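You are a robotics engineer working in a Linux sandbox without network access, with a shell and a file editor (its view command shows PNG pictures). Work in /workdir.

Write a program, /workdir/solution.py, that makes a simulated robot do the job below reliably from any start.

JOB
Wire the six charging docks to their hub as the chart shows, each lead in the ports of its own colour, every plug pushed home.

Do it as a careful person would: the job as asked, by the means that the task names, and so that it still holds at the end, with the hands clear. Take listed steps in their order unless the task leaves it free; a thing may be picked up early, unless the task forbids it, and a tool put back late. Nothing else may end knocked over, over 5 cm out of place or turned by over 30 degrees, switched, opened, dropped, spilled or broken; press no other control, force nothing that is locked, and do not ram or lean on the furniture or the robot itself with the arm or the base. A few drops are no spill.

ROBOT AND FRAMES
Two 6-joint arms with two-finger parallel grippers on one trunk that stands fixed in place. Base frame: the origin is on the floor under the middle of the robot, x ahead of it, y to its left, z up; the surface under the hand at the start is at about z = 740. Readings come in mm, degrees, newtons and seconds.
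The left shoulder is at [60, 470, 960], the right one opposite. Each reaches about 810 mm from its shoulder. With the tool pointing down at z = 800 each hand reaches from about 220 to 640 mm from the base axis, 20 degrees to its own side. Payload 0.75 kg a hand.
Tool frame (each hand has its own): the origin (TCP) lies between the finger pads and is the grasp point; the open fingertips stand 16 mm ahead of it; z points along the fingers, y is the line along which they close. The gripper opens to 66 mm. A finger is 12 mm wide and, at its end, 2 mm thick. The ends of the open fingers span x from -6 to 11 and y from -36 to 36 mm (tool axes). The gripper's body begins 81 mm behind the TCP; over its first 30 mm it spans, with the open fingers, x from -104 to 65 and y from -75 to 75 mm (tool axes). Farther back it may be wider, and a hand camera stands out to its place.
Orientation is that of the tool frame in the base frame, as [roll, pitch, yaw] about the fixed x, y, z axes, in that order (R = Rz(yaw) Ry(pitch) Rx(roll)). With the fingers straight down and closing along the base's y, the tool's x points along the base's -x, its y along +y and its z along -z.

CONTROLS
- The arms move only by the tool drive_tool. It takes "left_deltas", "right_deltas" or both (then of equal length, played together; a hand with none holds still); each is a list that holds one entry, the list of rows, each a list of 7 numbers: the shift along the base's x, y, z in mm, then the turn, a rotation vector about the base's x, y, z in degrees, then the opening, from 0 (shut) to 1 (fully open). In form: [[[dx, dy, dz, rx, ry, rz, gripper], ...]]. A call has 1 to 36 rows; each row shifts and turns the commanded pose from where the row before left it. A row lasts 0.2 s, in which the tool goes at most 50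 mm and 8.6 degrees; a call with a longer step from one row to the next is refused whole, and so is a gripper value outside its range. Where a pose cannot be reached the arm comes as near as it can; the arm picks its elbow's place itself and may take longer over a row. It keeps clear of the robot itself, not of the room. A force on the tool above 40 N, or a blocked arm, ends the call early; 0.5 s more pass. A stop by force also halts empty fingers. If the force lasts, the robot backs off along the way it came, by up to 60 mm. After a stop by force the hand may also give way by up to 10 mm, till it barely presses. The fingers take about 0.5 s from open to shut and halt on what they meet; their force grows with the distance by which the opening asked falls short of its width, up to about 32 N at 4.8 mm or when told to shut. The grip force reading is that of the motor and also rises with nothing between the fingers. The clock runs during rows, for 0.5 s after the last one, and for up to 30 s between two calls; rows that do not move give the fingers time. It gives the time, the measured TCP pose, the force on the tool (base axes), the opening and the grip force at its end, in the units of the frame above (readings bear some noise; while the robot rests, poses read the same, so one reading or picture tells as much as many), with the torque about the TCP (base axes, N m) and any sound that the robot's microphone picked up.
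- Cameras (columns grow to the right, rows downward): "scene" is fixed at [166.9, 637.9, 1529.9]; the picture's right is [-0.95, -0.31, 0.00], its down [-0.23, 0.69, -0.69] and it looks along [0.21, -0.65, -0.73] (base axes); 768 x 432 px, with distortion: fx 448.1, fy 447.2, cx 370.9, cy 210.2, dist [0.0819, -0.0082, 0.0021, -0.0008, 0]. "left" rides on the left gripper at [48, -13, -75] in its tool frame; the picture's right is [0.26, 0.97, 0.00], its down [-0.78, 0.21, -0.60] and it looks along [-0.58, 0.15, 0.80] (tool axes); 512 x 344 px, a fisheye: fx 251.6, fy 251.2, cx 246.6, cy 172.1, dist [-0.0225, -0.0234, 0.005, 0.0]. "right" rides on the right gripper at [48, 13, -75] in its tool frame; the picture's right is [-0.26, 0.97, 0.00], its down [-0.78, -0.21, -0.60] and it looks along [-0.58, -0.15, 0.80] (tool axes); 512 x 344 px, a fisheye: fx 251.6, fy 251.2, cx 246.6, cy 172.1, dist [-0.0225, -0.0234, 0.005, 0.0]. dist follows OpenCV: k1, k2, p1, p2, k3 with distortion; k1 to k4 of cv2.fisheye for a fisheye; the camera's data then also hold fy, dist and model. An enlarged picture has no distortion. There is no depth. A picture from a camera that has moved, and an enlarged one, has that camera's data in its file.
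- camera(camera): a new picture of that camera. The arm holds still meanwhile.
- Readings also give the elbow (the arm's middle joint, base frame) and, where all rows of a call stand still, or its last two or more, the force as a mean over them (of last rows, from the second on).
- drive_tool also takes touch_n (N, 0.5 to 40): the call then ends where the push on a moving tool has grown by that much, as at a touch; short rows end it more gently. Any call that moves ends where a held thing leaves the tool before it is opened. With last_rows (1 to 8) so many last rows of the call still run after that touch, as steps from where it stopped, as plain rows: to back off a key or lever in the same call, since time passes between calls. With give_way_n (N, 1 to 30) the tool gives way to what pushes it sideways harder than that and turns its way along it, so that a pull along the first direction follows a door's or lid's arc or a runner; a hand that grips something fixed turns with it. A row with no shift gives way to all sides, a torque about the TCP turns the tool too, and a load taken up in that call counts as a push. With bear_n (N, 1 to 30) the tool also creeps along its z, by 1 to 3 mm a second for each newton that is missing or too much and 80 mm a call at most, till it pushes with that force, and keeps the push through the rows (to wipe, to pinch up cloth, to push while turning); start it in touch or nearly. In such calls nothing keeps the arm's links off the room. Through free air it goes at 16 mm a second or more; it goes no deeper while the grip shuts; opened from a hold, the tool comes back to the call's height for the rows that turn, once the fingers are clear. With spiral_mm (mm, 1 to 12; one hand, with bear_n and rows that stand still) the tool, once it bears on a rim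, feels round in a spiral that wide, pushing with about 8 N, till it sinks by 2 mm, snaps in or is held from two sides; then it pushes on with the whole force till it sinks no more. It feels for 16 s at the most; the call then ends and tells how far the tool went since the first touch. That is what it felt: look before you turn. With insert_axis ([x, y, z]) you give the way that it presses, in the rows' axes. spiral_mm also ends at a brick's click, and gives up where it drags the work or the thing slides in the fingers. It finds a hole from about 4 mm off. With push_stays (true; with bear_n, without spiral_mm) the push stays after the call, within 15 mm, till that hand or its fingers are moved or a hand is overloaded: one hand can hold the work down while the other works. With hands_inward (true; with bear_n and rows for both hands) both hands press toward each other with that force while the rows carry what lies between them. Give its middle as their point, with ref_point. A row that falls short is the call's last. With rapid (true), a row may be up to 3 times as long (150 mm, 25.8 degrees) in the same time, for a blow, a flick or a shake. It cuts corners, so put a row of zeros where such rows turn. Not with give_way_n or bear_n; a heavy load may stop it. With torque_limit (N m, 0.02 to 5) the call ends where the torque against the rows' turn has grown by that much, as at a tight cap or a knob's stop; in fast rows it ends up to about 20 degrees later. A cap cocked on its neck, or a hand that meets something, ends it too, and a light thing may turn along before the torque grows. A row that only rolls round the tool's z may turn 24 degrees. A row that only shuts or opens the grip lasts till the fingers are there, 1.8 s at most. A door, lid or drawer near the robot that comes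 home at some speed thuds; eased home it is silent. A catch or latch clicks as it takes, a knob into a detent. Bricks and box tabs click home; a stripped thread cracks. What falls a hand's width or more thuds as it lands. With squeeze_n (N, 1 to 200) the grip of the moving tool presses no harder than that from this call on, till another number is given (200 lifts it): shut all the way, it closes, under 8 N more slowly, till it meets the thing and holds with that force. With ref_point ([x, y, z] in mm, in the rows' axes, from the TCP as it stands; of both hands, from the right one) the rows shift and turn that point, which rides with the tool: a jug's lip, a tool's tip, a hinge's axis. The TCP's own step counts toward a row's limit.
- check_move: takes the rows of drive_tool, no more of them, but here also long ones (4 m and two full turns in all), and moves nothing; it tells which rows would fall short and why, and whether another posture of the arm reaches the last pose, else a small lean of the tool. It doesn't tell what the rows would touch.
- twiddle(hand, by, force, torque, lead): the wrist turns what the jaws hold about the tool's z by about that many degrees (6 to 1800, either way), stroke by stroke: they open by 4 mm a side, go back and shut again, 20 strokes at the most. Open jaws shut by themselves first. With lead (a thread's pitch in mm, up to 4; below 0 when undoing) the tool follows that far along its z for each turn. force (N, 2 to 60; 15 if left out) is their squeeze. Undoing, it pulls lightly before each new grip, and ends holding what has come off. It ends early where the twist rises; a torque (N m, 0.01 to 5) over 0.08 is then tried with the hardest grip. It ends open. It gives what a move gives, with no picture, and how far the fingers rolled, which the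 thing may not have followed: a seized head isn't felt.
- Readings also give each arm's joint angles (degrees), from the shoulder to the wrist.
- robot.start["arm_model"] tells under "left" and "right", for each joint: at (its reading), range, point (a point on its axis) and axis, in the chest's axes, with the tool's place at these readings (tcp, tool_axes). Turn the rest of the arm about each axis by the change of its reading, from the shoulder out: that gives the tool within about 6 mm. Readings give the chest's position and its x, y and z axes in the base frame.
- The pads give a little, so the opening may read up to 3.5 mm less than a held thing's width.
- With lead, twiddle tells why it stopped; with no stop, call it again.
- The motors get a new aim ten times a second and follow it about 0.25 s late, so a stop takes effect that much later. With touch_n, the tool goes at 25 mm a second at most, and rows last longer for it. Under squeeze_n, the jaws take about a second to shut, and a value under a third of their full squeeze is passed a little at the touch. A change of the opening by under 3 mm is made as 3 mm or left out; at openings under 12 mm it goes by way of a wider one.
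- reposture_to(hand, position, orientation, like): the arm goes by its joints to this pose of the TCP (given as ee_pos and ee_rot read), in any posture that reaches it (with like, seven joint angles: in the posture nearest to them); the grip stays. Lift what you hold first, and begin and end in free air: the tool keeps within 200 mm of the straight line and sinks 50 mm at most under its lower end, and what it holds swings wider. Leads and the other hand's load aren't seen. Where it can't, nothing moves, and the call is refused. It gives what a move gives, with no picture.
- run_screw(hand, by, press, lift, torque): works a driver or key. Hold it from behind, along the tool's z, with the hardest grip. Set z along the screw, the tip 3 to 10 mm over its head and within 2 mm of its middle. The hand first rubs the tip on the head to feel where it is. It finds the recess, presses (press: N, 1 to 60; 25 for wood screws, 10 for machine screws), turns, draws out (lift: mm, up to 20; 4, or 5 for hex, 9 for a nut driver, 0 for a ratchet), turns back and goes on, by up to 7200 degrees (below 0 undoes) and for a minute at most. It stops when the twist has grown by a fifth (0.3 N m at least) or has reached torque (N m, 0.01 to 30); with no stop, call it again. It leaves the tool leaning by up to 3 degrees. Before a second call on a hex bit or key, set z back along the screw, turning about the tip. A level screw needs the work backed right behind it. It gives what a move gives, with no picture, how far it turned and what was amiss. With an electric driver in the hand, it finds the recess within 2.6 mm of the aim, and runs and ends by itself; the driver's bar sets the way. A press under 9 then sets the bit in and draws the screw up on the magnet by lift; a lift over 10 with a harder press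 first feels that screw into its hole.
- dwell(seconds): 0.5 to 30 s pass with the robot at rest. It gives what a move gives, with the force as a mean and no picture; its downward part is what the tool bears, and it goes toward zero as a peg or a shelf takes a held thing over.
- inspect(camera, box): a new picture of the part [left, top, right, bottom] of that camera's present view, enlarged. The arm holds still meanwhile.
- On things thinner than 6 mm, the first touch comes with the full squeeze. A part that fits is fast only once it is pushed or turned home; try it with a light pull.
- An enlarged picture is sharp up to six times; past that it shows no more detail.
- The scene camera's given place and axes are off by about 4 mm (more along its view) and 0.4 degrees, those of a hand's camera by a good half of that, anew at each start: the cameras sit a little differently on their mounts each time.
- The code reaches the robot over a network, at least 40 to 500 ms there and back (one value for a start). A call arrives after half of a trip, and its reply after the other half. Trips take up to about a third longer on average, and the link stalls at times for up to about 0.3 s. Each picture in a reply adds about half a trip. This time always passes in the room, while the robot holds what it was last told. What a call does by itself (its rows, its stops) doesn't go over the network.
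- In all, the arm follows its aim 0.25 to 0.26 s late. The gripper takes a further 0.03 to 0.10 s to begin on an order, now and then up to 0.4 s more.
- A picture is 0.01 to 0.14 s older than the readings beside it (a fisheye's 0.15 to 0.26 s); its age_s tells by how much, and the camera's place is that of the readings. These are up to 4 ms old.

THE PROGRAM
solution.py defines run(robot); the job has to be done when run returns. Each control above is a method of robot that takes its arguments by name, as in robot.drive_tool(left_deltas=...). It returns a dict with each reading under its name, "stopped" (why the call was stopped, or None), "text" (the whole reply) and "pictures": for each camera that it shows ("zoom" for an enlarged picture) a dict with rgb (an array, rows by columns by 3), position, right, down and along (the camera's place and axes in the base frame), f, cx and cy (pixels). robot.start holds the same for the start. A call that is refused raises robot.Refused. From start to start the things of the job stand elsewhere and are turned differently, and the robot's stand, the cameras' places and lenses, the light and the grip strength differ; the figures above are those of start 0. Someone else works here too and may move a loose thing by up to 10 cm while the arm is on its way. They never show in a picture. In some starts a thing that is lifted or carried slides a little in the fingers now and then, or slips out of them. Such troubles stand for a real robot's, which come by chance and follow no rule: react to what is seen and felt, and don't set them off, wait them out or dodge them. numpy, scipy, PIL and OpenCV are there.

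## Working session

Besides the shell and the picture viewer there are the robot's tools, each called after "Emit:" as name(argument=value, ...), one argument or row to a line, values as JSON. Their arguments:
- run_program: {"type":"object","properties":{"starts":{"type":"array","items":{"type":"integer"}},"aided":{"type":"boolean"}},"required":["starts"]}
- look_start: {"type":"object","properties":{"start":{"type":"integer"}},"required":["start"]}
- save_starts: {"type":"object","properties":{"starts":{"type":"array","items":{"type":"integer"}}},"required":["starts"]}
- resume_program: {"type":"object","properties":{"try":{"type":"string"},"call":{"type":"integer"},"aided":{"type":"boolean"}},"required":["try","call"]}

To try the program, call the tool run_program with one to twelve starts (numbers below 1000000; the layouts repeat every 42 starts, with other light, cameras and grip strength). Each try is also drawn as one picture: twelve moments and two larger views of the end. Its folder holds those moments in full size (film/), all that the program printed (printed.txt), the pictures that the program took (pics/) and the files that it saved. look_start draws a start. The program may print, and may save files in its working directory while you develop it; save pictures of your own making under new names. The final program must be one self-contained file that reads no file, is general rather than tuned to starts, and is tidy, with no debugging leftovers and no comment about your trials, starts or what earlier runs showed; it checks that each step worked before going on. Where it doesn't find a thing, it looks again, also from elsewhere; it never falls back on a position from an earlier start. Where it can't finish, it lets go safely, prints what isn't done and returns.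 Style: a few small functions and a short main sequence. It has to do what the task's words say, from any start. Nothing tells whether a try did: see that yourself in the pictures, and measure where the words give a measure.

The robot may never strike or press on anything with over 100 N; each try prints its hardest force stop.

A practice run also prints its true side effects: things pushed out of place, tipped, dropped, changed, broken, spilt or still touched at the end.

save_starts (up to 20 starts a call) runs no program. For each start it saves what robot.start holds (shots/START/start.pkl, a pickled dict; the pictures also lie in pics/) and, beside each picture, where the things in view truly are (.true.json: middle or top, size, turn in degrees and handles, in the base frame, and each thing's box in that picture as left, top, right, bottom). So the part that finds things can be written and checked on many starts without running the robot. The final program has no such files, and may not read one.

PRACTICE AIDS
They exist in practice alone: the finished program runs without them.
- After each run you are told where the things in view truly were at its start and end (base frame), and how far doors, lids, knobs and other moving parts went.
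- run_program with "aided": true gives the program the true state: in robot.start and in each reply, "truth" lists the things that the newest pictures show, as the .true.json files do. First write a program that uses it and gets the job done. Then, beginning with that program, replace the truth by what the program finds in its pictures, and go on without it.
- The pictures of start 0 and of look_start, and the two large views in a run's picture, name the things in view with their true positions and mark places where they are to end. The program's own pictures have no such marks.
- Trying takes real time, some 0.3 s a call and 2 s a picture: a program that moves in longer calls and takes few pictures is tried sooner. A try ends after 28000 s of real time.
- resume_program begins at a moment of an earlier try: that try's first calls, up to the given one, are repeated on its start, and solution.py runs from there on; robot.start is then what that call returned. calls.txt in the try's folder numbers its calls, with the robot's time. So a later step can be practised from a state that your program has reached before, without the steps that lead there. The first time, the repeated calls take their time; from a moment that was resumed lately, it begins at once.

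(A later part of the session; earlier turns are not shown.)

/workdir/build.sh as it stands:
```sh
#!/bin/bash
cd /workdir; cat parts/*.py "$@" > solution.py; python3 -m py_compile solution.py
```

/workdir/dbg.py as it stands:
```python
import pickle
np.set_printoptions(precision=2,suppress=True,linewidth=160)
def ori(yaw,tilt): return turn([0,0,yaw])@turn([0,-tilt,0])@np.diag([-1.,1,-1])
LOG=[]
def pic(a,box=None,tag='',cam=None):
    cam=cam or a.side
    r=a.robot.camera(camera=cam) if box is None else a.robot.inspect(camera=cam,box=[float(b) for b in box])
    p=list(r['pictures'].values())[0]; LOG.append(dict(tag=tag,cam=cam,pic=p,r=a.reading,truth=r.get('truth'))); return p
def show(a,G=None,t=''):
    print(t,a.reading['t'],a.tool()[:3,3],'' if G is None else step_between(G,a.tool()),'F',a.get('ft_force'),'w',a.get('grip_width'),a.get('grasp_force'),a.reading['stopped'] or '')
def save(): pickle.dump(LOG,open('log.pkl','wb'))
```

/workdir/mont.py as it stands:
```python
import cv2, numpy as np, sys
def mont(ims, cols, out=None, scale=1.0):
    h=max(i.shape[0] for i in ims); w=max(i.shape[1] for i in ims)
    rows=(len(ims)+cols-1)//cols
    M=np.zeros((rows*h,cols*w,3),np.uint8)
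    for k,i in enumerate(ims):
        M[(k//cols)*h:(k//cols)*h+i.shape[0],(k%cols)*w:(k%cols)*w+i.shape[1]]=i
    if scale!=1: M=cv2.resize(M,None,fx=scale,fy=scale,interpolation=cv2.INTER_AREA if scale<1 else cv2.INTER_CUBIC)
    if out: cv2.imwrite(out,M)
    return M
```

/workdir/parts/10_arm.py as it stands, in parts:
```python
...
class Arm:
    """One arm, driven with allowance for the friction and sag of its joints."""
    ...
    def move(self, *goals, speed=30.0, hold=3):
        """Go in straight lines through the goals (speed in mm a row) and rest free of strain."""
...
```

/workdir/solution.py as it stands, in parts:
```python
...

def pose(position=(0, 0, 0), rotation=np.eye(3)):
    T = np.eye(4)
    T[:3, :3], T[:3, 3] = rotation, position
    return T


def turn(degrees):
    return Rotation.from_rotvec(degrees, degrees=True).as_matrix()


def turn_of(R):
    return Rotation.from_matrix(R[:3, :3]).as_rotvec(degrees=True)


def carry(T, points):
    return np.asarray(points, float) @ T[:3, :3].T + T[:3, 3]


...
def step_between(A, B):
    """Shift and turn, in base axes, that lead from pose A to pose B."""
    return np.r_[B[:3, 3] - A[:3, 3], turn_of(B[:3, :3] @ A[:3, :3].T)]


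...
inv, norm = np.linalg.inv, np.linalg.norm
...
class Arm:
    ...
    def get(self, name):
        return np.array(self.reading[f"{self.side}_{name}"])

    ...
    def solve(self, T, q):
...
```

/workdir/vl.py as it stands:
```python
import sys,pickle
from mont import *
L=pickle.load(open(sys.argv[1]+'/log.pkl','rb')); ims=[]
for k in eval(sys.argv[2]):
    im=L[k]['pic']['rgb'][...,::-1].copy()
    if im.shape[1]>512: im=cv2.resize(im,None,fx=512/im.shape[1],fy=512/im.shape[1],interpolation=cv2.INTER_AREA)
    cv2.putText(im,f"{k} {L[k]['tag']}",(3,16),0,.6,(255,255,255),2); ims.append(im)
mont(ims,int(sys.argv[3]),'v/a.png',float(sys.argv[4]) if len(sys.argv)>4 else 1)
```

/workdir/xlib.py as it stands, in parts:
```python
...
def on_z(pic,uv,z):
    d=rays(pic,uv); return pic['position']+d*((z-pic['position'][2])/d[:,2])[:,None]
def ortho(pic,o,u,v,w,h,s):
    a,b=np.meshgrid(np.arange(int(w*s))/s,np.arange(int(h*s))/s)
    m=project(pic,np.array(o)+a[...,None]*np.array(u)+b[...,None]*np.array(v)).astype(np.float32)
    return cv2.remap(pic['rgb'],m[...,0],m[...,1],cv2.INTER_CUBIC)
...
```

View /workdir/v/a.png

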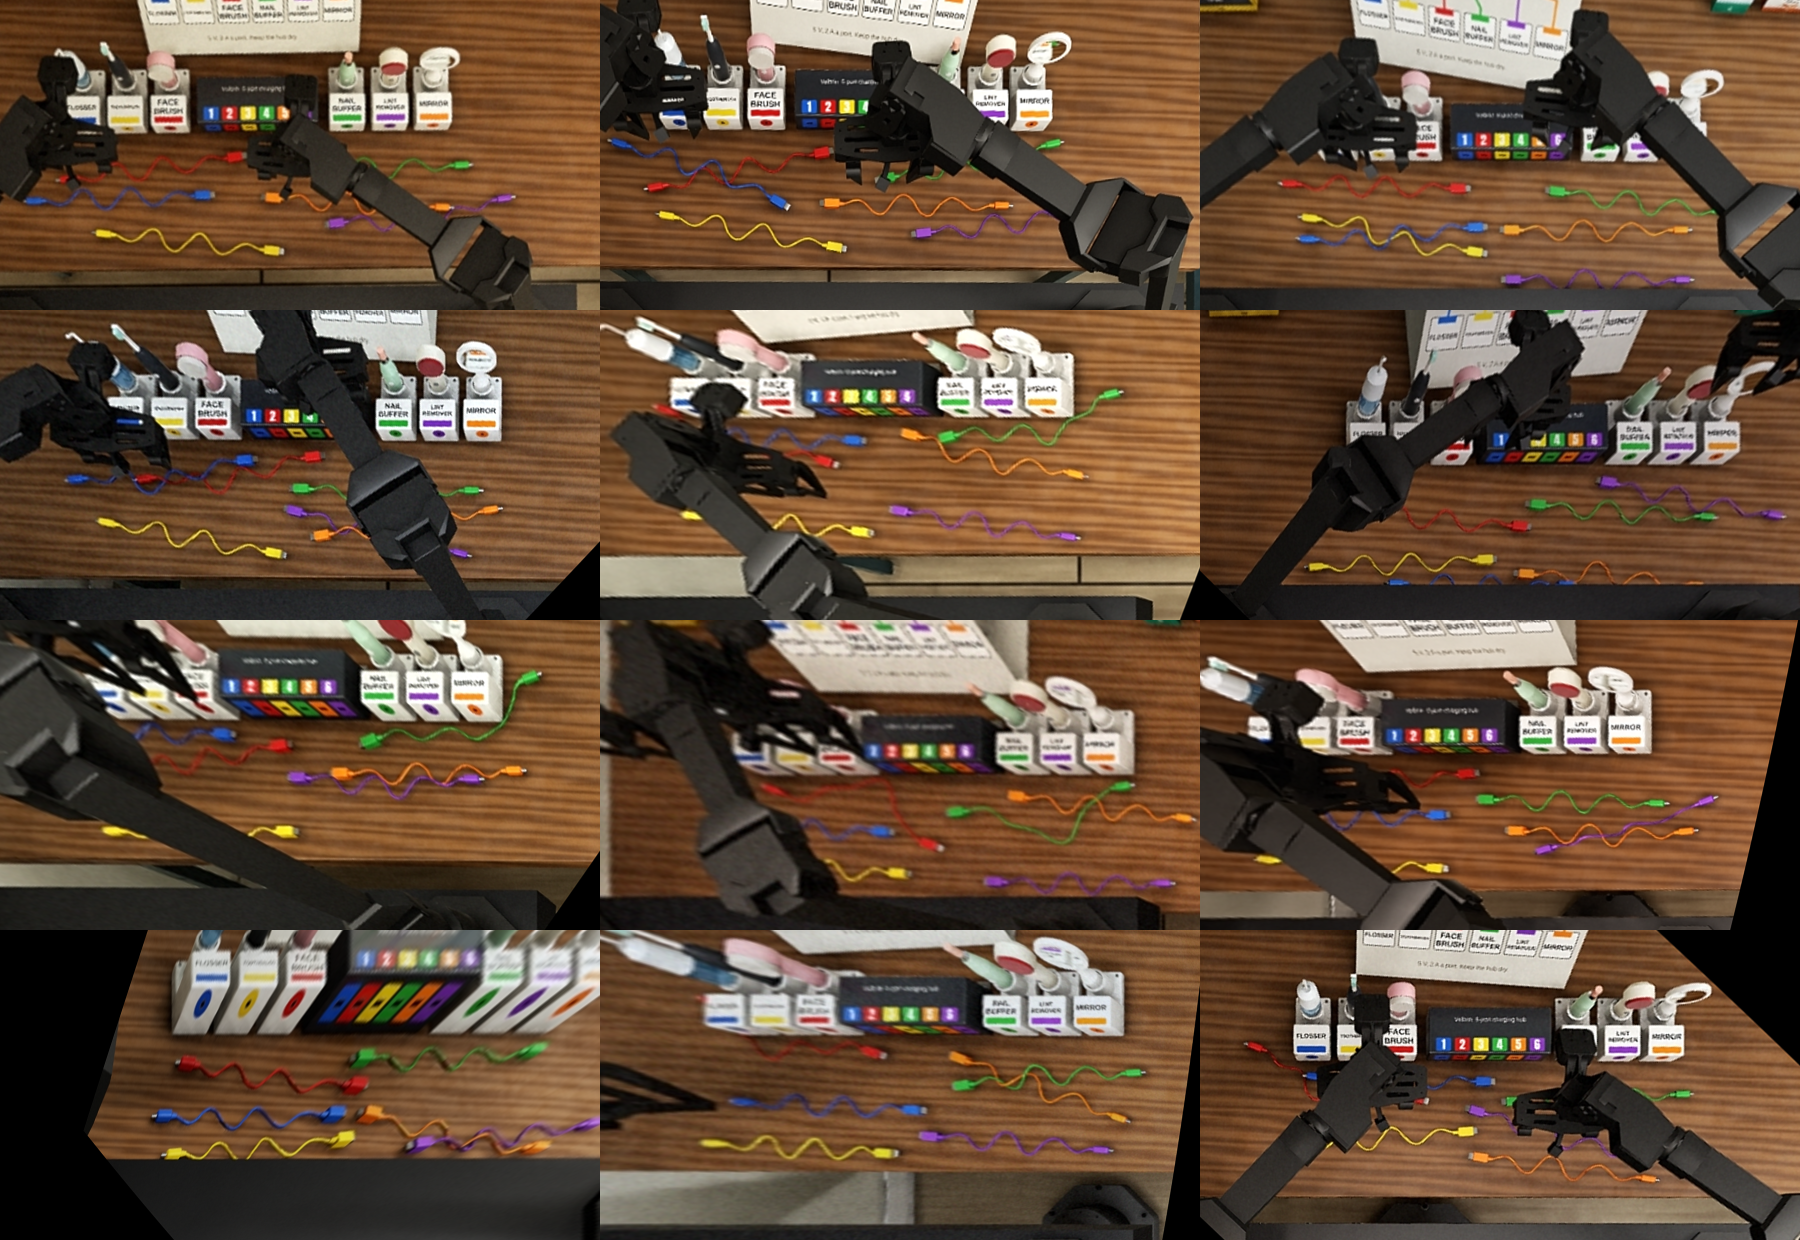

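```bash
cd /workdir
cat > parts/20_sight.py <<'E'


# ---------------------------------------------------------------- sight

HUES = {"blue": (200, 245), "red": (345, 371), "yellow": (42, 68),
        "green": (95, 150), "orange": (15, 42), "purple": (255, 305)}


class View:
    """A picture with its camera's model; pose leads from the camera's frame to the base's."""

    def __init__(self, picture):
        self.rgb = cv2.GaussianBlur(picture["rgb"].astype(np.float32), (0, 0), 0.7)
        axes = np.c_[picture["right"], picture["down"], picture["along"]]
        self.pose = pose(picture["position"], turn(turn_of(axes)))
        self.focus = np.array([picture["f"], picture.get("fy", picture["f"])])
        self.centre = np.array([picture["cx"], picture["cy"]])
        self.bend = picture["dist"] if picture.get("model") == "fisheye" else None
        self.hsv, self.masks = cv2.cvtColor(self.rgb / 255, cv2.COLOR_RGB2HSV), {}

    def pixels(self, points):
        """Where points, given in the camera's frame, lie in the picture."""
        side, depth = points[..., :2], points[..., 2:]
        if self.bend is None:
            return side / np.maximum(depth, 1) * self.focus + self.centre
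        off = norm(side, axis=-1, keepdims=True) + 1e-9
        angle = np.minimum(np.arctan2(off, depth), 1.5)
        return side / off * angle * np.polyval([*self.bend[::-1], 1], angle ** 2) * self.focus + self.centre

    def mask(self, colour):
        """How surely, from 0 to 1, each pixel has this colour."""
        if colour not in self.masks:
            hue, sat, val = cv2.split(self.hsv)
            low, high = HUES[colour]
            hue = (hue - low + 20) % 360 - 20
            sure = ramp(np.minimum(hue, high - low - hue), -2, 2) * ramp(sat * val, 0.05, 0.1)
            if colour == "orange":
                glow = sat + 0.5 * val
                wood = np.median(glow[sure > 0.5]) if (sure > 0.5).any() else 0.9
                sure = sure * ramp(glow - min(wood, 0.98), 0.15, 0.25)
            self.masks[colour] = sure * ramp(sat, 0.35, 0.5)
        return self.masks[colour]


def ramp(x, low, high):
    return np.clip((x - low) / (high - low), 0, 1)


def sample(image, pixels):
    return cv2.remap(image, pixels.astype(np.float32), None, cv2.INTER_LINEAR)


def outline(view, T, points, spacing=1.0):
    """Points along the outline of a convex shape at T in the camera's frame, with outward normals."""
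    pixels = view.pixels(carry(T, points))
    hull = cv2.convexHull(pixels.astype(np.float32), returnPoints=False)[:, 0]
    hull = np.r_[hull, hull[0]]
    along = np.r_[0, np.cumsum(norm(np.diff(points[hull], axis=0), axis=1))]
    at = np.arange(spacing / 2, along[-1], spacing)
    edge = np.diff(pixels[hull], axis=0)[np.searchsorted(along, at) - 1]
    normals = edge[:, ::-1] * [1, -1] / (norm(edge, axis=1, keepdims=True) + 1e-9)
    return np.transpose([np.interp(at, along, c) for c in points[hull].T]), normals


def edges(view, colour, pixels, normals, reach):
    """How far along each normal the colour ends (nan where it doesn't)."""
    steps = np.arange(-reach - 6, reach + 7)
    line = pixels[:, None] + steps[:, None] * normals[:, None]
    rgb, inside = sample(view.rgb, line), sample(view.mask(colour), line)
    slope = norm(rgb[:, 2:] - rgb[:, :-2], axis=2)
    drop = (inside[:, :-10] + inside[:, 2:-8] - inside[:, 8:-2] - inside[:, 10:]) / 2
    score = slope[:, 4:-4] * np.clip(drop, 0, 1) ** 2 * np.exp(-0.5 * (steps[5:-5] / reach) ** 2)
    row, best = np.arange(len(line))[:, None], score.argmax(axis=1)[:, None]
    near = best + 4 + np.arange(-3, 4)
    weight = np.maximum(slope[row, near] - 0.5 * slope[row, near].max(axis=1, keepdims=True), 0) + 1e-9
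    found = (weight * steps[near + 1]).sum(axis=1) / weight.sum(axis=1)
    framed = ((line > 0) & (line < np.array(view.rgb.shape[1::-1]) - 1))[row, near].all(axis=(1, 2))
    return np.where((drop[row, best][:, 0] > 0.4) & framed, found, np.nan)


def nudged(T, x):
    return T @ pose(x[:3], turn(x[3:]))


def fit(view, shapes, guess, doubt, reaches=(4, 2, 1, 0.5, 0.5), seen=None):
    """Lay coloured shapes onto their edges in a picture, starting from a guess in the camera's frame.

    A shape is (colour, points, 1 for a blot or -1 for a hole); doubt is the guess's spread in mm and
    degrees along the shapes' axes. Gives the pose, and how much of each outline matches.
    """
    x, doubt = np.zeros(6), np.array(doubt, float)
    for reach in reaches:
        T = nudged(guess, x)
        scale = view.focus[0] / norm(T[:3, 3])
        parts = [(outline(view, T, points), colour, sign) for colour, points, sign in shapes]
        points = np.concatenate([p for (p, _), _, _ in parts])
        normals = np.concatenate([n * sign for (_, n), _, sign in parts])
        owner = np.concatenate([[i] * len(p) for i, ((p, _), _, _) in enumerate(parts)])
        pixels = view.pixels(carry(T, points))
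        found = np.concatenate([edges(view, colour, pixels[owner == i], normals[owner == i], int(reach * scale) + 2)
                                for i, (_, colour, _) in enumerate(parts)])
        shown = np.ones(len(points), bool) if seen is None else seen(points, T)
        use = np.isfinite(found) & shown

        def misses(x):
            return ((view.pixels(carry(nudged(guess, x), points[use])) - pixels[use]) * normals[use]).sum(1) - found[use]

        spread = max(0.25 * reach * scale, 0.5)
        for _ in range(4):
            miss = misses(x)
            J = np.transpose([(misses(x + d) - miss) / 0.01 for d in np.eye(6) * 0.01])
            weight = 1 / (1 + (miss / spread) ** 2) ** 2 / (2 * spread) ** 2
            x -= np.linalg.solve(J.T * weight @ J + np.diag(doubt ** -2), J.T * weight @ miss + x / doubt ** 2)
    hit = np.zeros(len(points))
    hit[use] = abs(misses(x)) < max(0.35 * scale, 1.0)
    if DEBUG is not None: DEBUG.append((view, view.pixels(carry(nudged(guess, x), points)), hit, shown, normals, pixels + normals * found[:, None]))  # DBG
    return nudged(guess, x), np.bincount(owner, hit) / np.maximum(np.bincount(owner, shown), 1)
DEBUG = None  # DBG
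E
cat > parts/30_shapes.py <<'E'


# ---------------------------------------------------------------- the things (mm)
# Ports and plugs share a frame: x into the port, z up, the origin on the face that the plug seats against.

TABLE, PORT_HEIGHT, PITCH = 740.0, 26.0, 36.5
PLUG_LENGTH, PLUG_HEIGHT, METAL = 30.0, 12.0, 9.0
PLUG_WIDTH = {"flat": 17.0, "round": 13.0}
ROUNDING = {"flat": 1.5, "round": 4.0}


def plate(width, height, radius, centre=(0, 0, 0)):
    """Rim of a rounded rectangle across x."""
    a = np.radians(np.arange(3.75, 360, 7.5))
    ring = np.c_[0 * a, np.cos(a), np.sin(a)]
    return centre + ring * radius + np.sign(ring) * [0, width / 2 - radius, height / 2 - radius]


def plug_shapes(colour, kind):
    width, r = PLUG_WIDTH[kind], ROUNDING[kind]
    body = [plate(width - 2 * (r - s), PLUG_HEIGHT - 2 * (r - s), s, (x, 0, 0))
            for a in np.radians(np.linspace(0, 89, 7)) for s, d in [(r * np.cos(a), r - r * np.sin(a))]
            for x in (-d, d - PLUG_LENGTH)]
    sleeve = [plate(7.6, 7.6, 3.8, (-PLUG_LENGTH, 0, 0)), plate(5.4, 5.4, 2.7, (-PLUG_LENGTH - 10, 0, 0))]
    return [(colour, np.concatenate(body), 1), (colour, np.concatenate(sleeve), 1)]


def port_shapes(colour, kind, y=0.0):
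    if kind == "flat":
        return [(colour, plate(29, 31, 2, (0, y, 0)), 1), (colour, plate(14.8, 7, 0.1, (0, y, 0)), -1)]
    return [(colour, plate(24, 24, 12, (0, y, 0)), 1), (colour, plate(7.6, 7.6, 3.8, (0, y, 0)), -1)]
E
cat > vd.py <<'E'
import cv2,numpy as np
def draw(d,crop=None,size=512):
    view,px,hit,shown,n,f=d; im=np.clip(view.rgb[...,::-1]**.7*255**.3,0,255).astype(np.uint8)
    lo=np.zeros(2); s=size/max(im.shape[:2])
    if crop: 
        c=(px.max(0)+px.min(0))/2; w=(px.max(0)-px.min(0)).max()*crop; lo=c-w/2; s=size/w
    im=cv2.warpAffine(im,np.array([[s,0,-lo[0]*s],[0,s,-lo[1]*s]]),(size,size),flags=cv2.INTER_CUBIC)
    for p,h,sh in zip(px,hit,shown):
        q=(p-lo)*s
        if abs(q).max()<5000: cv2.circle(im,tuple((q*16).astype(int).tolist()),18,(255,255,255) if h else (255,0,255) if sh else (128,128,0),-1,cv2.LINE_AA,4)
    return im
E
./build.sh dbg.py; cat > m5.py <<'E'
import solution as S
from solution import *
from vd import *
from mont import *
S.DEBUG=[]
L=pickle.load(open('runs/008_start1/log.pkl','rb'))
C=list(HUES); hub=sum([port_shapes(c,'flat',(2.5-i)*PITCH) for i,c in enumerate(C)],[])
H=pose([464.6,-88,766])
for k in (0,1,2):
    v=View(L[k]['pic']); T,q=fit(v,hub,inv(v.pose)@H,[20,20,20,5,5,5],(12,8,6,4,2,1,.5,.5)); print(k,step_between(H,v.pose@T),q)
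for k,c,kind,P,yaw in ((4,'green','flat',[355,-81,746],90),(5,'green','flat',[355,-81,746],90),(15,'blue','round',[309,260,746],91),(16,'blue','round',[309,260,746],91)):
    v=View(L[k]['pic']); G=pose(P,turn([0,0,yaw]))@pose([15.5,0,0]); T,q=fit(v,plug_shapes(c,kind),inv(v.pose)@G,[10,10,10,5,5,5],(8,6,4,2,1,.5,.5)); print(k,step_between(G,v.pose@T),q)
    if k in (5,16):
        for j in (k+1,k+4):
            v=View(L[j]['pic']); T,q=fit(v,plug_shapes(c,kind),T,[10,10,10,5,5,5],(4,2,1,.5,.5)); print(j,step_between(G,v.pose@T) if j==k+1 else '',T[:3,3],turn_of(T),q)
mont([draw(d,None if i<3 else 1.3,400) for i,d in enumerate(S.DEBUG)],4,'v/a.png')
E
time python3 m5.py
```

```text
0 [-12.41   1.96   1.07  -4.33   0.54  -0.69] [0.   0.   0.   0.   0.01 0.   0.15 0.16 0.37 0.02 0.09 0.07]
1 [-2.62 -1.84 -0.85 -3.12  1.28 -0.46] [0.13 0.19 0.07 0.07 0.02 0.   0.15 0.16 0.   0.   0.   0.  ]
2 [ 4.01 -0.22  6.01 -2.29 -0.04 -0.81] [0.15 0.16 0.15 0.16 0.09 0.14 0.14 0.16 0.08 0.09 0.07 0.19]
4 [-1.98 -1.29 -4.27 -2.36  1.76  2.2 ] [0.93 0.15]
5 [-1.15  0.72 -3.22 -2.01  1.89  2.21] [0.93 0.12]
6 [ 2.73  2.05 -3.29 -1.4   0.57  0.2 ] [  1.92  -8.68 113.97] [-99.65 -74.06 -52.23] [0.69 0.17]
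9  [  2.05  -8.5  115.57] [-102.22  -73.86  -49.94] [0.54 0.15]
15 [ 0.3  -2.34 -2.46 -1.55 -0.1  -6.51] [0.46 0.  ]
16 [-1.92  1.47 -0.65 -0.18  0.38  3.39] [0.15 0.22]
17 [-1.98 -3.52 -5.09 -1.56  0.32 -0.55] [ -0.63 -10.91 112.71] [ -74.29 -102.05  -55.28] [0.51 0.17]
20  [ -0.79 -11.74 109.07] [ -74.39 -104.19  -50.09] [0.64 0.17]
real	0m0.819s
user	0m0.835s
sys	0m0.131s
```

View /workdir/v/a.png

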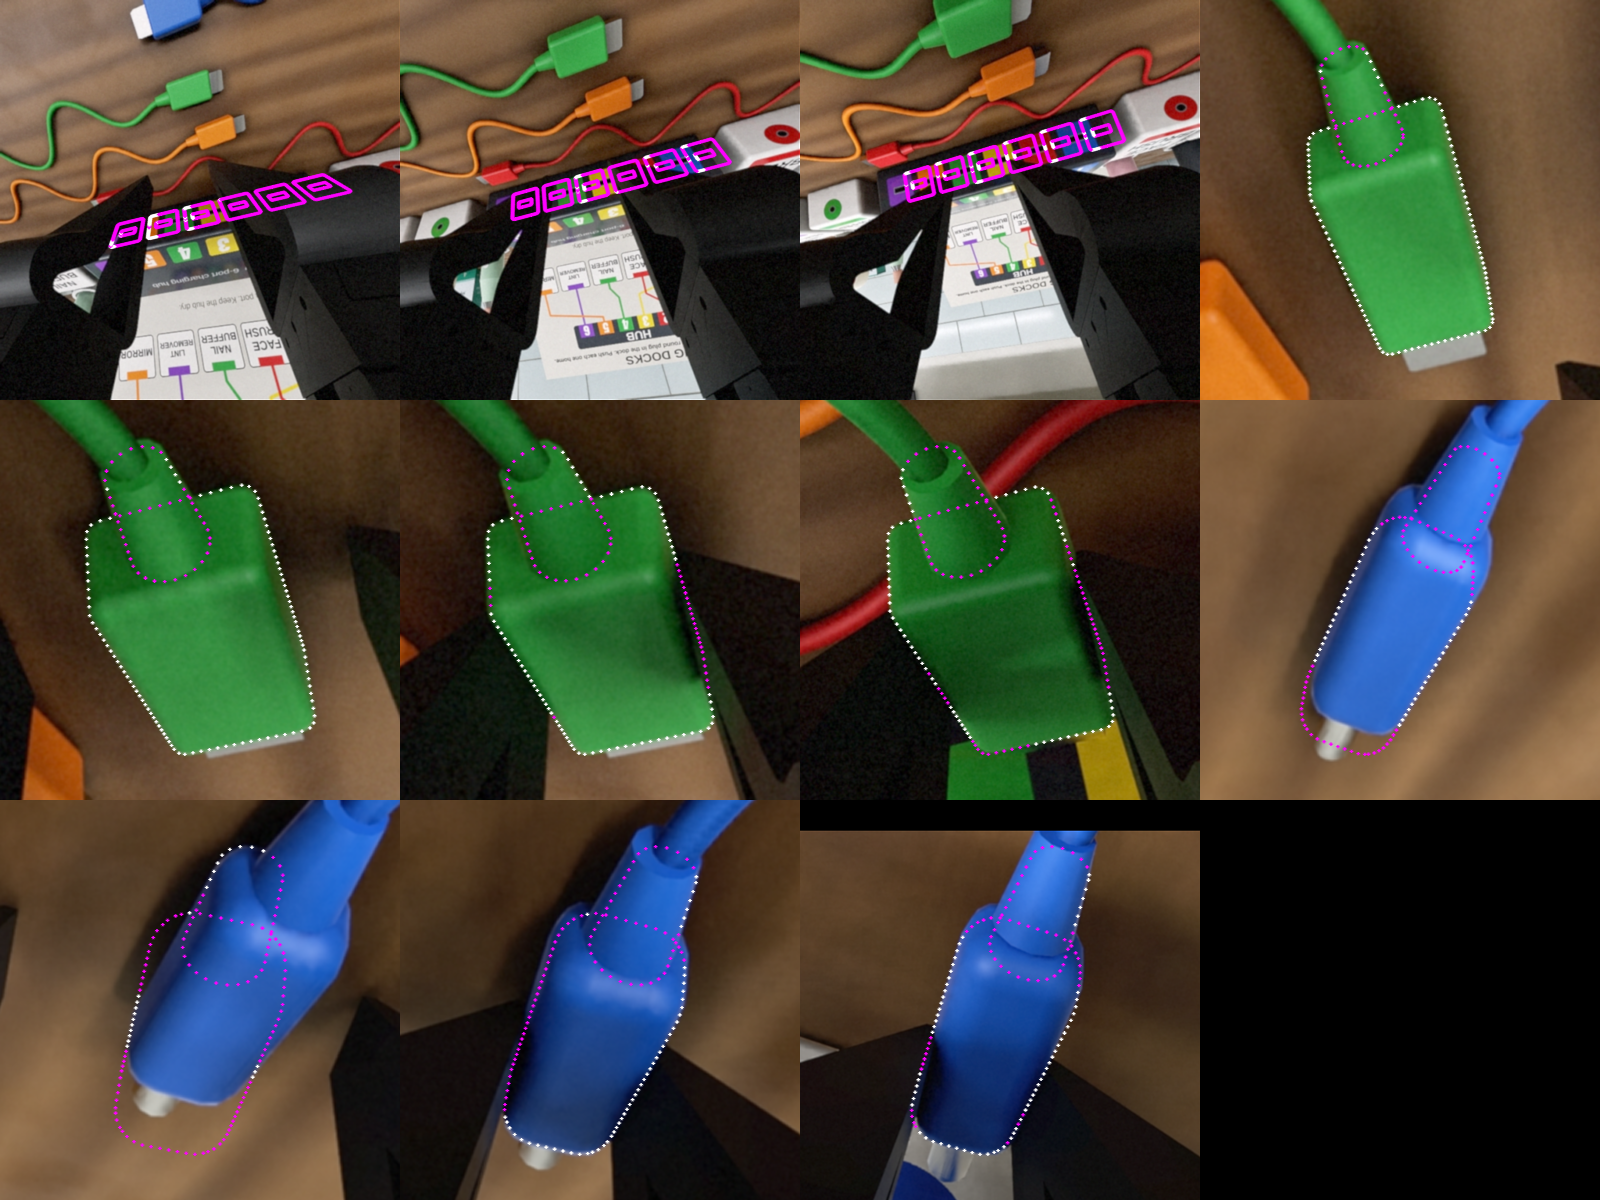

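```bash
cd /workdir
python3 -c "
from xlib import *
S=pickle.load(open('shots/1/start.pkl','rb'))['pictures']['scene']
for z in (860,880,893,912): print(z,on_z(S,[[100,276],[384,281],[630,286]],z))
S=pickle.load(open('shots/2/start.pkl','rb'))['pictures']['scene']
for z in (860,880,893,912): print(z,on_z(S,[[268,140],[349,345],[349,372]],z))
"
cat > e.py <<'E'
def run(robot):
    A={h:Arm(robot,h) for h in ('left','right')}
    for h,s in (('left',1),('right',-1)): A[h].move(pose([300,s*480,1000],ori(0,0)))
    pic(A['left'],None,'scene','scene')
    for h,s in (('left',1),('right',-1)):
        a=A[h]
        for y,t in ((400,0),(400,35),(150,0),(150,35)):
            a.move(pose([310,s*y-60,1000],ori(0,t))); pic(a,None,f'survey {y} {t}')
        for p,yaw,t in (([330,-60,900],0,40),([340,-70,830],0,25),([340,-70,830],0,45),([330,s*120-70,830],-s*30,25),([330,-s*40-70,840],s*20,25),([340,s*220-70,830],0,25)):
            a.move(pose(p,ori(yaw,t))); a.move(pose(p,ori(yaw,t))); pic(a,None,f'hub {yaw} {t}'); pic(a,[100,60,400,300],f'hubz {yaw} {t}')
        a.move(pose([330,s*300,900],ori(0,25)))
        for y,yaw in ((0,-s*90),(300,s*90)):
            for x in (300,270,240,210):
                d=step_between(a.aim,pose([x,s*y,758],ori(yaw,25))); print(h,x,y,robot.check_move(**{h+'_deltas':[[[*d,.5]]]})['text'][:260])
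        a.move(pose([300,s*480,1000],ori(0,0)))
    save()
E
./build.sh dbg.py e.py
```

```text
860 [[ 177.5   390.52  860.  ]
 [ 173.07 -126.28  860.  ]
 [ 173.75 -571.34  860.  ]]
880 [[ 172.53  379.97  880.  ]
 [ 168.19 -125.85  880.  ]
 [ 168.86 -561.45  880.  ]]
893 [[ 169.29  373.12  893.  ]
 [ 165.02 -125.56  893.  ]
 [ 165.68 -555.02  893.  ]]
912 [[ 164.57  363.1   912.  ]
 [ 160.38 -125.15  912.  ]
 [ 161.03 -545.62  912.  ]]
860 [[ 195.53   54.15  860.  ]
 [ 175.08 -612.56  860.  ]
 [ 157.79 -661.87  860.  ]]
880 [[ 190.35   22.62  880.  ]
 [ 170.41 -627.23  880.  ]
 [ 153.57 -675.29  880.  ]]
893 [[ 186.98    2.12  893.  ]
 [ 167.38 -636.76  893.  ]
 [ 150.82 -684.02  893.  ]]
912 [[ 182.06  -27.84  912.  ]
 [ 162.95 -650.7   912.  ]
 [ 146.8  -696.77  912.  ]]
```

Emit:
run_program(
  starts=[1,18,19],
  aided=true,
)

```text
start 1: the program ran to its end; ended at 108 s after 87 calls; force stops 0; side effects: none; picture: runs/009_start1/film.png
truly, at the start (base frame, mm): blue lead middle [312.0, 91.0, 742.0]; flat blue plug middle [315.0, -79.0, 746.0], turned -179.0 degrees; round blue plug middle [309.0, 260.0, 746.0], turned 1.0 degrees; yellow lead middle [234.0, 145.0, 742.0]; flat yellow plug middle [239.0, -25.0, 746.0], turned -178.0 degrees; round yellow plug middle [229.0, 314.0, 746.0], turned 2.0 degrees; red lead middle [428.0, -9.0, 742.0]; flat red plug middle [425.0, -179.0, 746.0], turned 179.0 degrees; round red plug middle [430.0, 160.0, 746.0], turned -1.0 degrees; green lead middle [355.0, -250.0, 742.0]; flat green plug middle [355.0, -81.0, 746.0], turned 0.0 degrees; round green plug middle [356.0, -420.0, 746.0], turned -180.0 degrees; purple lead middle [250.0, -376.0, 742.0]; flat purple plug middle [230.0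, -208.0, 746.0], turned 7.0 degrees; round purple plug middle [271.0, -545.0, 746.0], turned -173.0 degrees; orange lead middle [400.0, -236.0, 742.0]
truly, at the end (base frame, mm): blue lead middle [312.0, 91.0, 742.0]; flat blue plug middle [315.0, -79.0, 746.0], turned -179.0 degrees; round blue plug middle [309.0, 260.0, 746.0], turned 1.0 degrees; yellow lead middle [234.0, 145.0, 742.0]; flat yellow plug middle [239.0, -25.0, 746.0], turned -178.0 degrees; round yellow plug middle [229.0, 314.0, 746.0], turned 2.0 degrees; red lead middle [428.0, -9.0, 742.0]; flat red plug middle [425.0, -179.0, 746.0], turned 179.0 degrees; round red plug middle [430.0, 160.0, 746.0], turned -1.0 degrees; green lead middle [355.0, -250.0, 742.0]; flat green plug middle [355.0, -81.0, 746.0], turned 0.0 degrees; round green plug middle [356.0, -420.0, 746.0], turned -180.0 degrees; purple lead middle [250.0, -376.0, 742.0]; flat purple plug middle [230.0, -208.0, 746.0], turned 7.0 degrees; round purple plug middle [271.0, -545.0, 746.0], turned -173.0 degrees; orange lead middle [400.0, -236.0, 742.0]
left 300 0 every row is in reach
left 270 0 every row is in reach
left 240 0 left hand would fall short: row 1 (row 1: the arm would meet the robot's body; short by 25.0 mm and 6.0 degrees; no clear posture reaches the last pose from here; it does with the tool turned by [0.0, 14.0, -7.0] degrees about the base axes)
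left 210 0 left hand would fall short: row 1 (row 1: the arm would meet the robot's body; short by 101.0 mm and 26.0 degrees; no clear posture reaches the last pose from here)
left 300 300 every row is in reach
left 270 300 every row is in reach
left 240 300 left hand would fall short: row 1 (row 1: the arm would meet the robot's body; short by 14.0 mm and 7.0 degrees; no clear posture reaches the last pose from here; it does with the tool turned by [-11.0, 10.0, 4.0] degrees about the base axes)
left 210 300 left hand would fall short: row 1 (row 1: the arm would meet the robot's body; short by 56.0 mm and 26.0 degrees; no clear posture reaches the last pose from here)
right 300 0 every row is in reach
right 270 0 every row is in reach
right 240 0 right hand would fall short: row 1 (row 1: the arm would meet the robot's body; short by 31.0 mm and 8.0 degrees; no clear posture reaches the last pose from here; it does with the tool turned by [-11.0, 9.0, 5.0] degrees about the base axes)
right 210 0 right hand would fall short: row 1 (row 1: the arm would meet the robot's body; short by 106.0 mm and 27.0 degrees; no clear posture reaches the last pose from here)
right 300 300 every row is in reach
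right 270 300 every row is in reach
right 240 300 right hand would fall short: row 1 (row 1: the arm would meet the robot's body; short by 17.0 mm and 9.0 degrees; no clear posture reaches the last pose from here; it does with the tool turned by [0.0, 14.0, -7.0] degrees about the base axes)
right 210 300 right hand would fall short: row 1 (row 1: the arm would meet the robot's body; short by 59.0 mm and 27.0 degrees; no clear posture reaches the last pose from here)

start 18: the program ran to its end; ended at 119 s after 87 calls; force stops 0; side effects: none; picture: runs/009_start18/film.png
truly, at the start (base frame, mm): blue lead middle [210.0, -39.0, 742.0]; flat blue plug middle [207.0, -208.0, 746.0], turned 179.0 degrees; round blue plug middle [213.0, 131.0, 746.0], turned -1.0 degrees; yellow lead middle [253.0, 122.0, 742.0]; flat yellow plug middle [260.0, -47.0, 746.0], turned -178.0 degrees; round yellow plug middle [246.0, 292.0, 746.0], turned 2.0 degrees; red lead middle [344.0, 52.0, 742.0]; flat red plug middle [327.0, -117.0, 746.0], turned 174.0 degrees; round red plug middle [360.0, 221.0, 746.0], turned -6.0 degrees; green lead middle [358.0, -323.0, 742.0]; flat green plug middle [370.0, -154.0, 746.0], turned -4.0 degrees; round green plug middle [345.0, -493.0, 746.0], turned 176.0 degrees; purple lead middle [382.0, -461.0, 742.0]; flat purple plug middle [415.0, -295.0, 746.0], turned -11.0 degrees; round purple plug middle [349.0, -628.0, 746.0], turned 169.0 degrees; orange lead middle [227.0, -301.0, 742.0]
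truly, at the end (base frame, mm): blue lead middle [210.0, -39.0, 742.0]; flat blue plug middle [207.0, -208.0, 746.0], turned 179.0 degrees; round blue plug middle [213.0, 131.0, 746.0], turned -1.0 degrees; yellow lead middle [253.0, 122.0, 742.0]; flat yellow plug middle [260.0, -47.0, 746.0], turned -178.0 degrees; round yellow plug middle [246.0, 292.0, 746.0], turned 2.0 degrees; red lead middle [344.0, 52.0, 742.0]; flat red plug middle [327.0, -117.0, 746.0], turned 174.0 degrees; round red plug middle [360.0, 221.0, 746.0], turned -6.0 degrees; green lead middle [358.0, -323.0, 742.0]; flat green plug middle [370.0, -154.0, 746.0], turned -4.0 degrees; round green plug middle [345.0, -493.0, 746.0], turned 176.0 degrees; purple lead middle [382.0, -461.0, 742.0]; flat purple plug middle [415.0, -295.0, 746.0], turned -11.0 degrees; round purple plug middle [349.0, -628.0, 746.0], turned 169.0 degrees; orange lead middle [227.0, -301.0, 742.0]
left 300 0 every row is in reach
left 270 0 every row is in reach
left 240 0 left hand would fall short: row 1 (row 1: the arm would meet the robot's body; short by 20.0 mm and 5.0 degrees; no clear posture reaches the last pose from here; it does with the tool turned by [0.0, 13.0, -7.0] degrees about the base axes)
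left 210 0 left hand would fall short: row 1 (row 1: the arm would meet the robot's body; short by 97.0 mm and 25.0 degrees; no clear posture reaches the last pose from here)
left 300 300 every row is in reach
left 270 300 every row is in reach
left 240 300 left hand would fall short: row 1 (row 1: the arm would meet the robot's body; short by 12.0 mm and 6.0 degrees; no clear posture reaches the last pose from here; it does with the tool turned by [-15.0, 0.0, 0.0] degrees about the base axes)
left 210 300 left hand would fall short: row 1 (row 1: the arm would meet the robot's body; short by 55.0 mm and 26.0 degrees; no clear posture reaches the last pose from here)
right 300 0 every row is in reach
right 270 0 every row is in reach
right 240 0 right hand would fall short: row 1 (row 1: the arm would meet the robot's body; short by 32.0 mm and 8.0 degrees; no clear posture reaches the last pose from here; it does with the tool turned by [-11.0, 9.0, 5.0] degrees about the base axes)
right 210 0 right hand would fall short: row 1 (row 1: the arm would meet the robot's body; short by 107.0 mm and 27.0 degrees; no clear posture reaches the last pose from here)
right 300 300 every row is in reach
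right 270 300 every row is in reach
right 240 300 right hand would fall short: row 1 (row 1: the arm would meet the robot's body; short by 17.0 mm and 9.0 degrees; no clear posture reaches the last pose from here; it does with the tool turned by [0.0, 13.0, -7.0] degrees about the base axes)
right 210 300 right hand would fall short: row 1 (row 1: the arm would meet the robot's body; short by 58.0 mm and 28.0 degrees; no clear posture reaches the last pose from here)

start 19: the program ran to its end; ended at 135 s after 87 calls; force stops 0; side effects: none; picture: runs/009_start19/film.png
truly, at the start (base frame, mm): blue lead middle [524.0, 236.0, 742.0]; flat blue plug middle [520.0, 66.0, 746.0], turned 179.0 degrees; round blue plug middle [528.0, 405.0, 746.0], turned -1.0 degrees; yellow lead middle [329.0, 113.0, 742.0]; flat yellow plug middle [330.0, -57.0, 746.0], turned -180.0 degrees; round yellow plug middle [328.0, 282.0, 746.0], turned 0.0 degrees; red lead middle [472.0, 122.0, 742.0]; flat red plug middle [498.0, -46.0, 746.0], turned -171.0 degrees; round red plug middle [445.0, 289.0, 746.0], turned 9.0 degrees; green lead middle [544.0, -398.0, 744.0]; flat green plug middle [509.0, -223.0, 746.0], turned 22.0 degrees; round green plug middle [638.0, -537.0, 746.0], turned -158.0 degrees; purple lead middle [427.0, -252.0, 743.0]; flat purple plug middle [436.0, -84.0, 746.0], turned 0.0 degrees; round purple plug middle [437.0, -423.0, 746.0], turned -180.0 degrees; orange lead middle [449.0, -335.0, 742.0]
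truly, at the end (base frame, mm): blue lead middle [524.0, 236.0, 742.0]; flat blue plug middle [520.0, 66.0, 746.0], turned 179.0 degrees; round blue plug middle [528.0, 405.0, 746.0], turned -1.0 degrees; yellow lead middle [329.0, 113.0, 742.0]; flat yellow plug middle [330.0, -57.0, 746.0], turned -180.0 degrees; round yellow plug middle [328.0, 282.0, 746.0], turned 0.0 degrees; red lead middle [472.0, 122.0, 742.0]; flat red plug middle [498.0, -46.0, 746.0], turned -171.0 degrees; round red plug middle [445.0, 289.0, 746.0], turned 9.0 degrees; green lead middle [544.0, -398.0, 744.0]; flat green plug middle [509.0, -223.0, 746.0], turned 22.0 degrees; round green plug middle [638.0, -537.0, 746.0], turned -158.0 degrees; purple lead middle [427.0, -252.0, 743.0]; flat purple plug middle [436.0, -84.0, 746.0], turned 0.0 degrees; round purple plug middle [437.0, -423.0, 746.0], turned -180.0 degrees; orange lead middle [449.0, -335.0, 742.0]
left 300 0 every row is in reach
left 270 0 every row is in reach
left 240 0 left hand would fall short: row 1 (row 1: the arm would meet the robot's body; short by 21.0 mm and 5.0 degrees; no clear posture reaches the last pose from here; it does with the tool turned by [0.0, 14.0, -7.0] degrees about the base axes)
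left 210 0 left hand would fall short: row 1 (row 1: the arm would meet the robot's body; short by 99.0 mm and 25.0 degrees; no clear posture reaches the last pose from here)
left 300 300 every row is in reach
left 270 300 every row is in reach
left 240 300 left hand would fall short: row 1 (row 1: the arm would meet the robot's body; short by 13.0 mm and 7.0 degrees; no clear posture reaches the last pose from here; it does with the tool turned by [-15.0, 0.0, 0.0] degrees about the base axes)
left 210 300 left hand would fall short: row 1 (row 1: the arm would meet the robot's body; short by 55.0 mm and 26.0 degrees; no clear posture reaches the last pose from here)
right 300 0 every row is in reach
right 270 0 every row is in reach
right 240 0 right hand would fall short: row 1 (row 1: the arm would meet the robot's body; short by 30.0 mm and 8.0 degrees; no clear posture reaches the last pose from here; it does with the tool turned by [-11.0, 9.0, 5.0] degrees about the base axes)
right 210 0 right hand would fall short: row 1 (row 1: the arm would meet the robot's body; short by 105.0 mm and 27.0 degrees; no clear posture reaches the last pose from here)
right 300 300 every row is in reach
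right 270 300 every row is in reach
right 240 300 right hand would fall short: row 1 (row 1: the arm would meet the robot's body; short by 17.0 mm and 9.0 degrees; no clear posture reaches the last pose from here; it does with the tool turned by [0.0, 13.0, -7.0] degrees about the base axes)
right 210 300 right hand would fall short: row 1 (row 1: the arm would meet the robot's body; short by 58.0 mm and 27.0 degrees; no clear posture reaches the last pose from here)
```

```bash
cd /workdir; python3 vl.py runs/009_start19 "[1,2,3,4,5,7,9,11,17,18,19,20]" 4 .85
```

```text
(no output)
```

View /workdir/v/a.png

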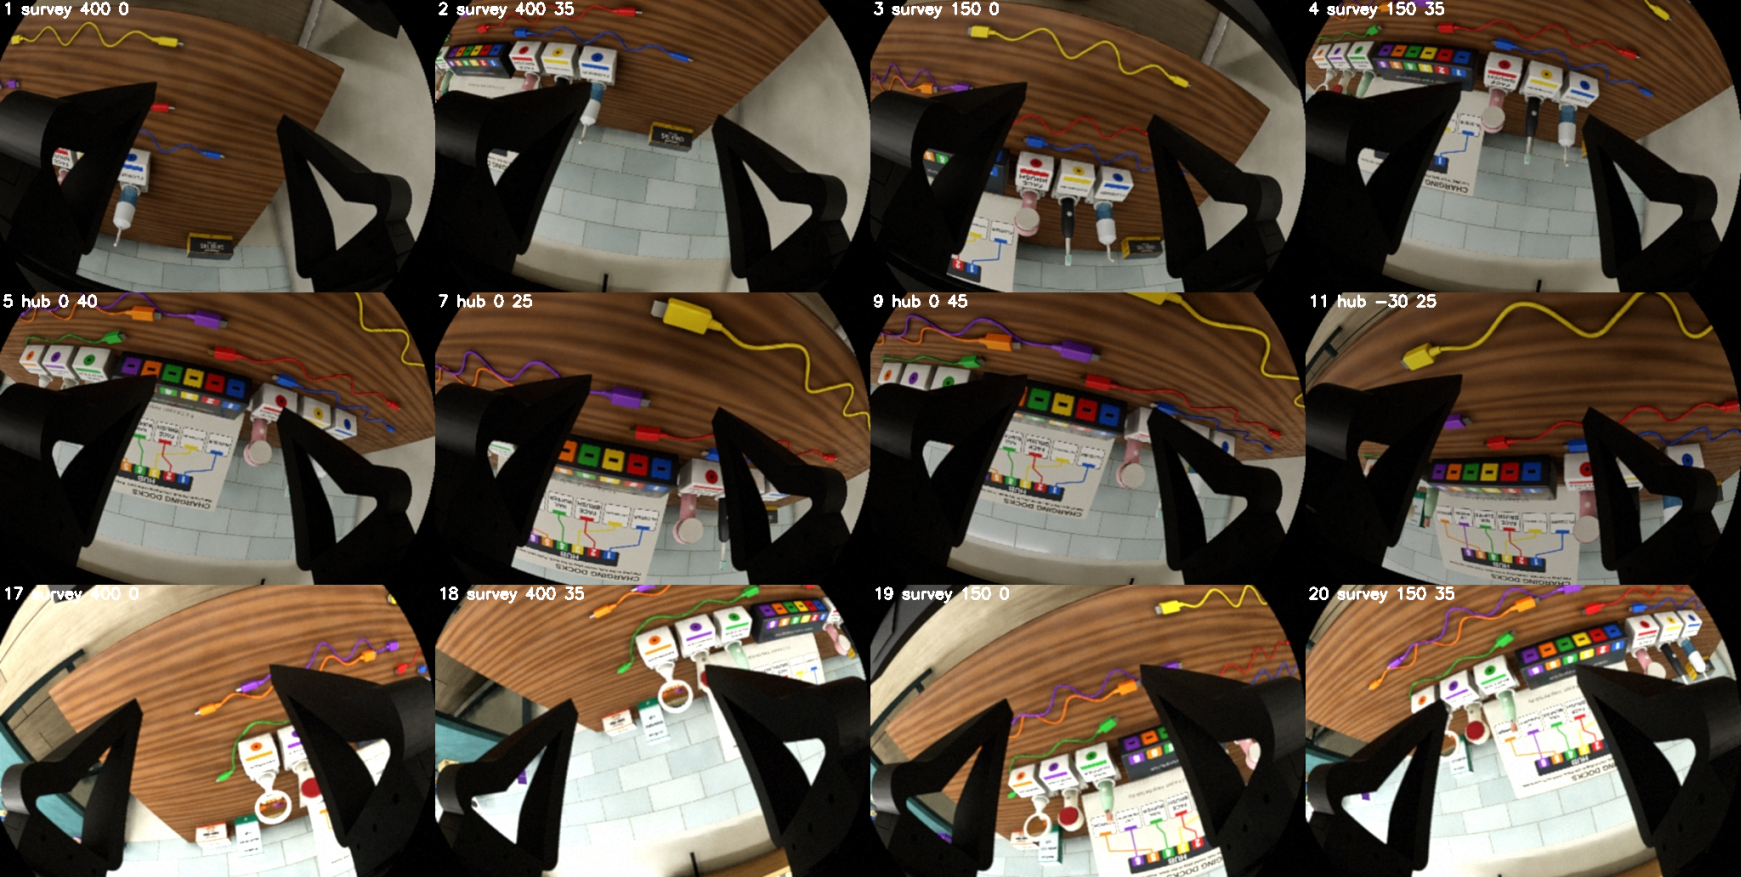

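```bash
cd /workdir
cat > m6.py <<'E'
from xlib import *
from mont import *
L=pickle.load(open('runs/005_start1/log.pkl','rb'))
H=L[1]['pic'];D=L[3]['pic']
a=ortho(H,[464.6+50,-88+125,796],[0,-1,0],[-1,0,0],250,55,5)
b=ortho(D,[464.6+50,-88-120,786],[0,-1,0],[-1,0,0],250,55,5)
for im in (a,b):
    for x in range(0,1250,50): cv2.line(im,(x,245),(x,255),(255,0,255))
    for y in range(0,275,50): cv2.line(im,(0,y),(20,y),(255,0,255))
cv2.imwrite('v/a.png',np.vstack([a,b])[...,::-1])
E
python3 m6.py
```

```text
(no output)
```

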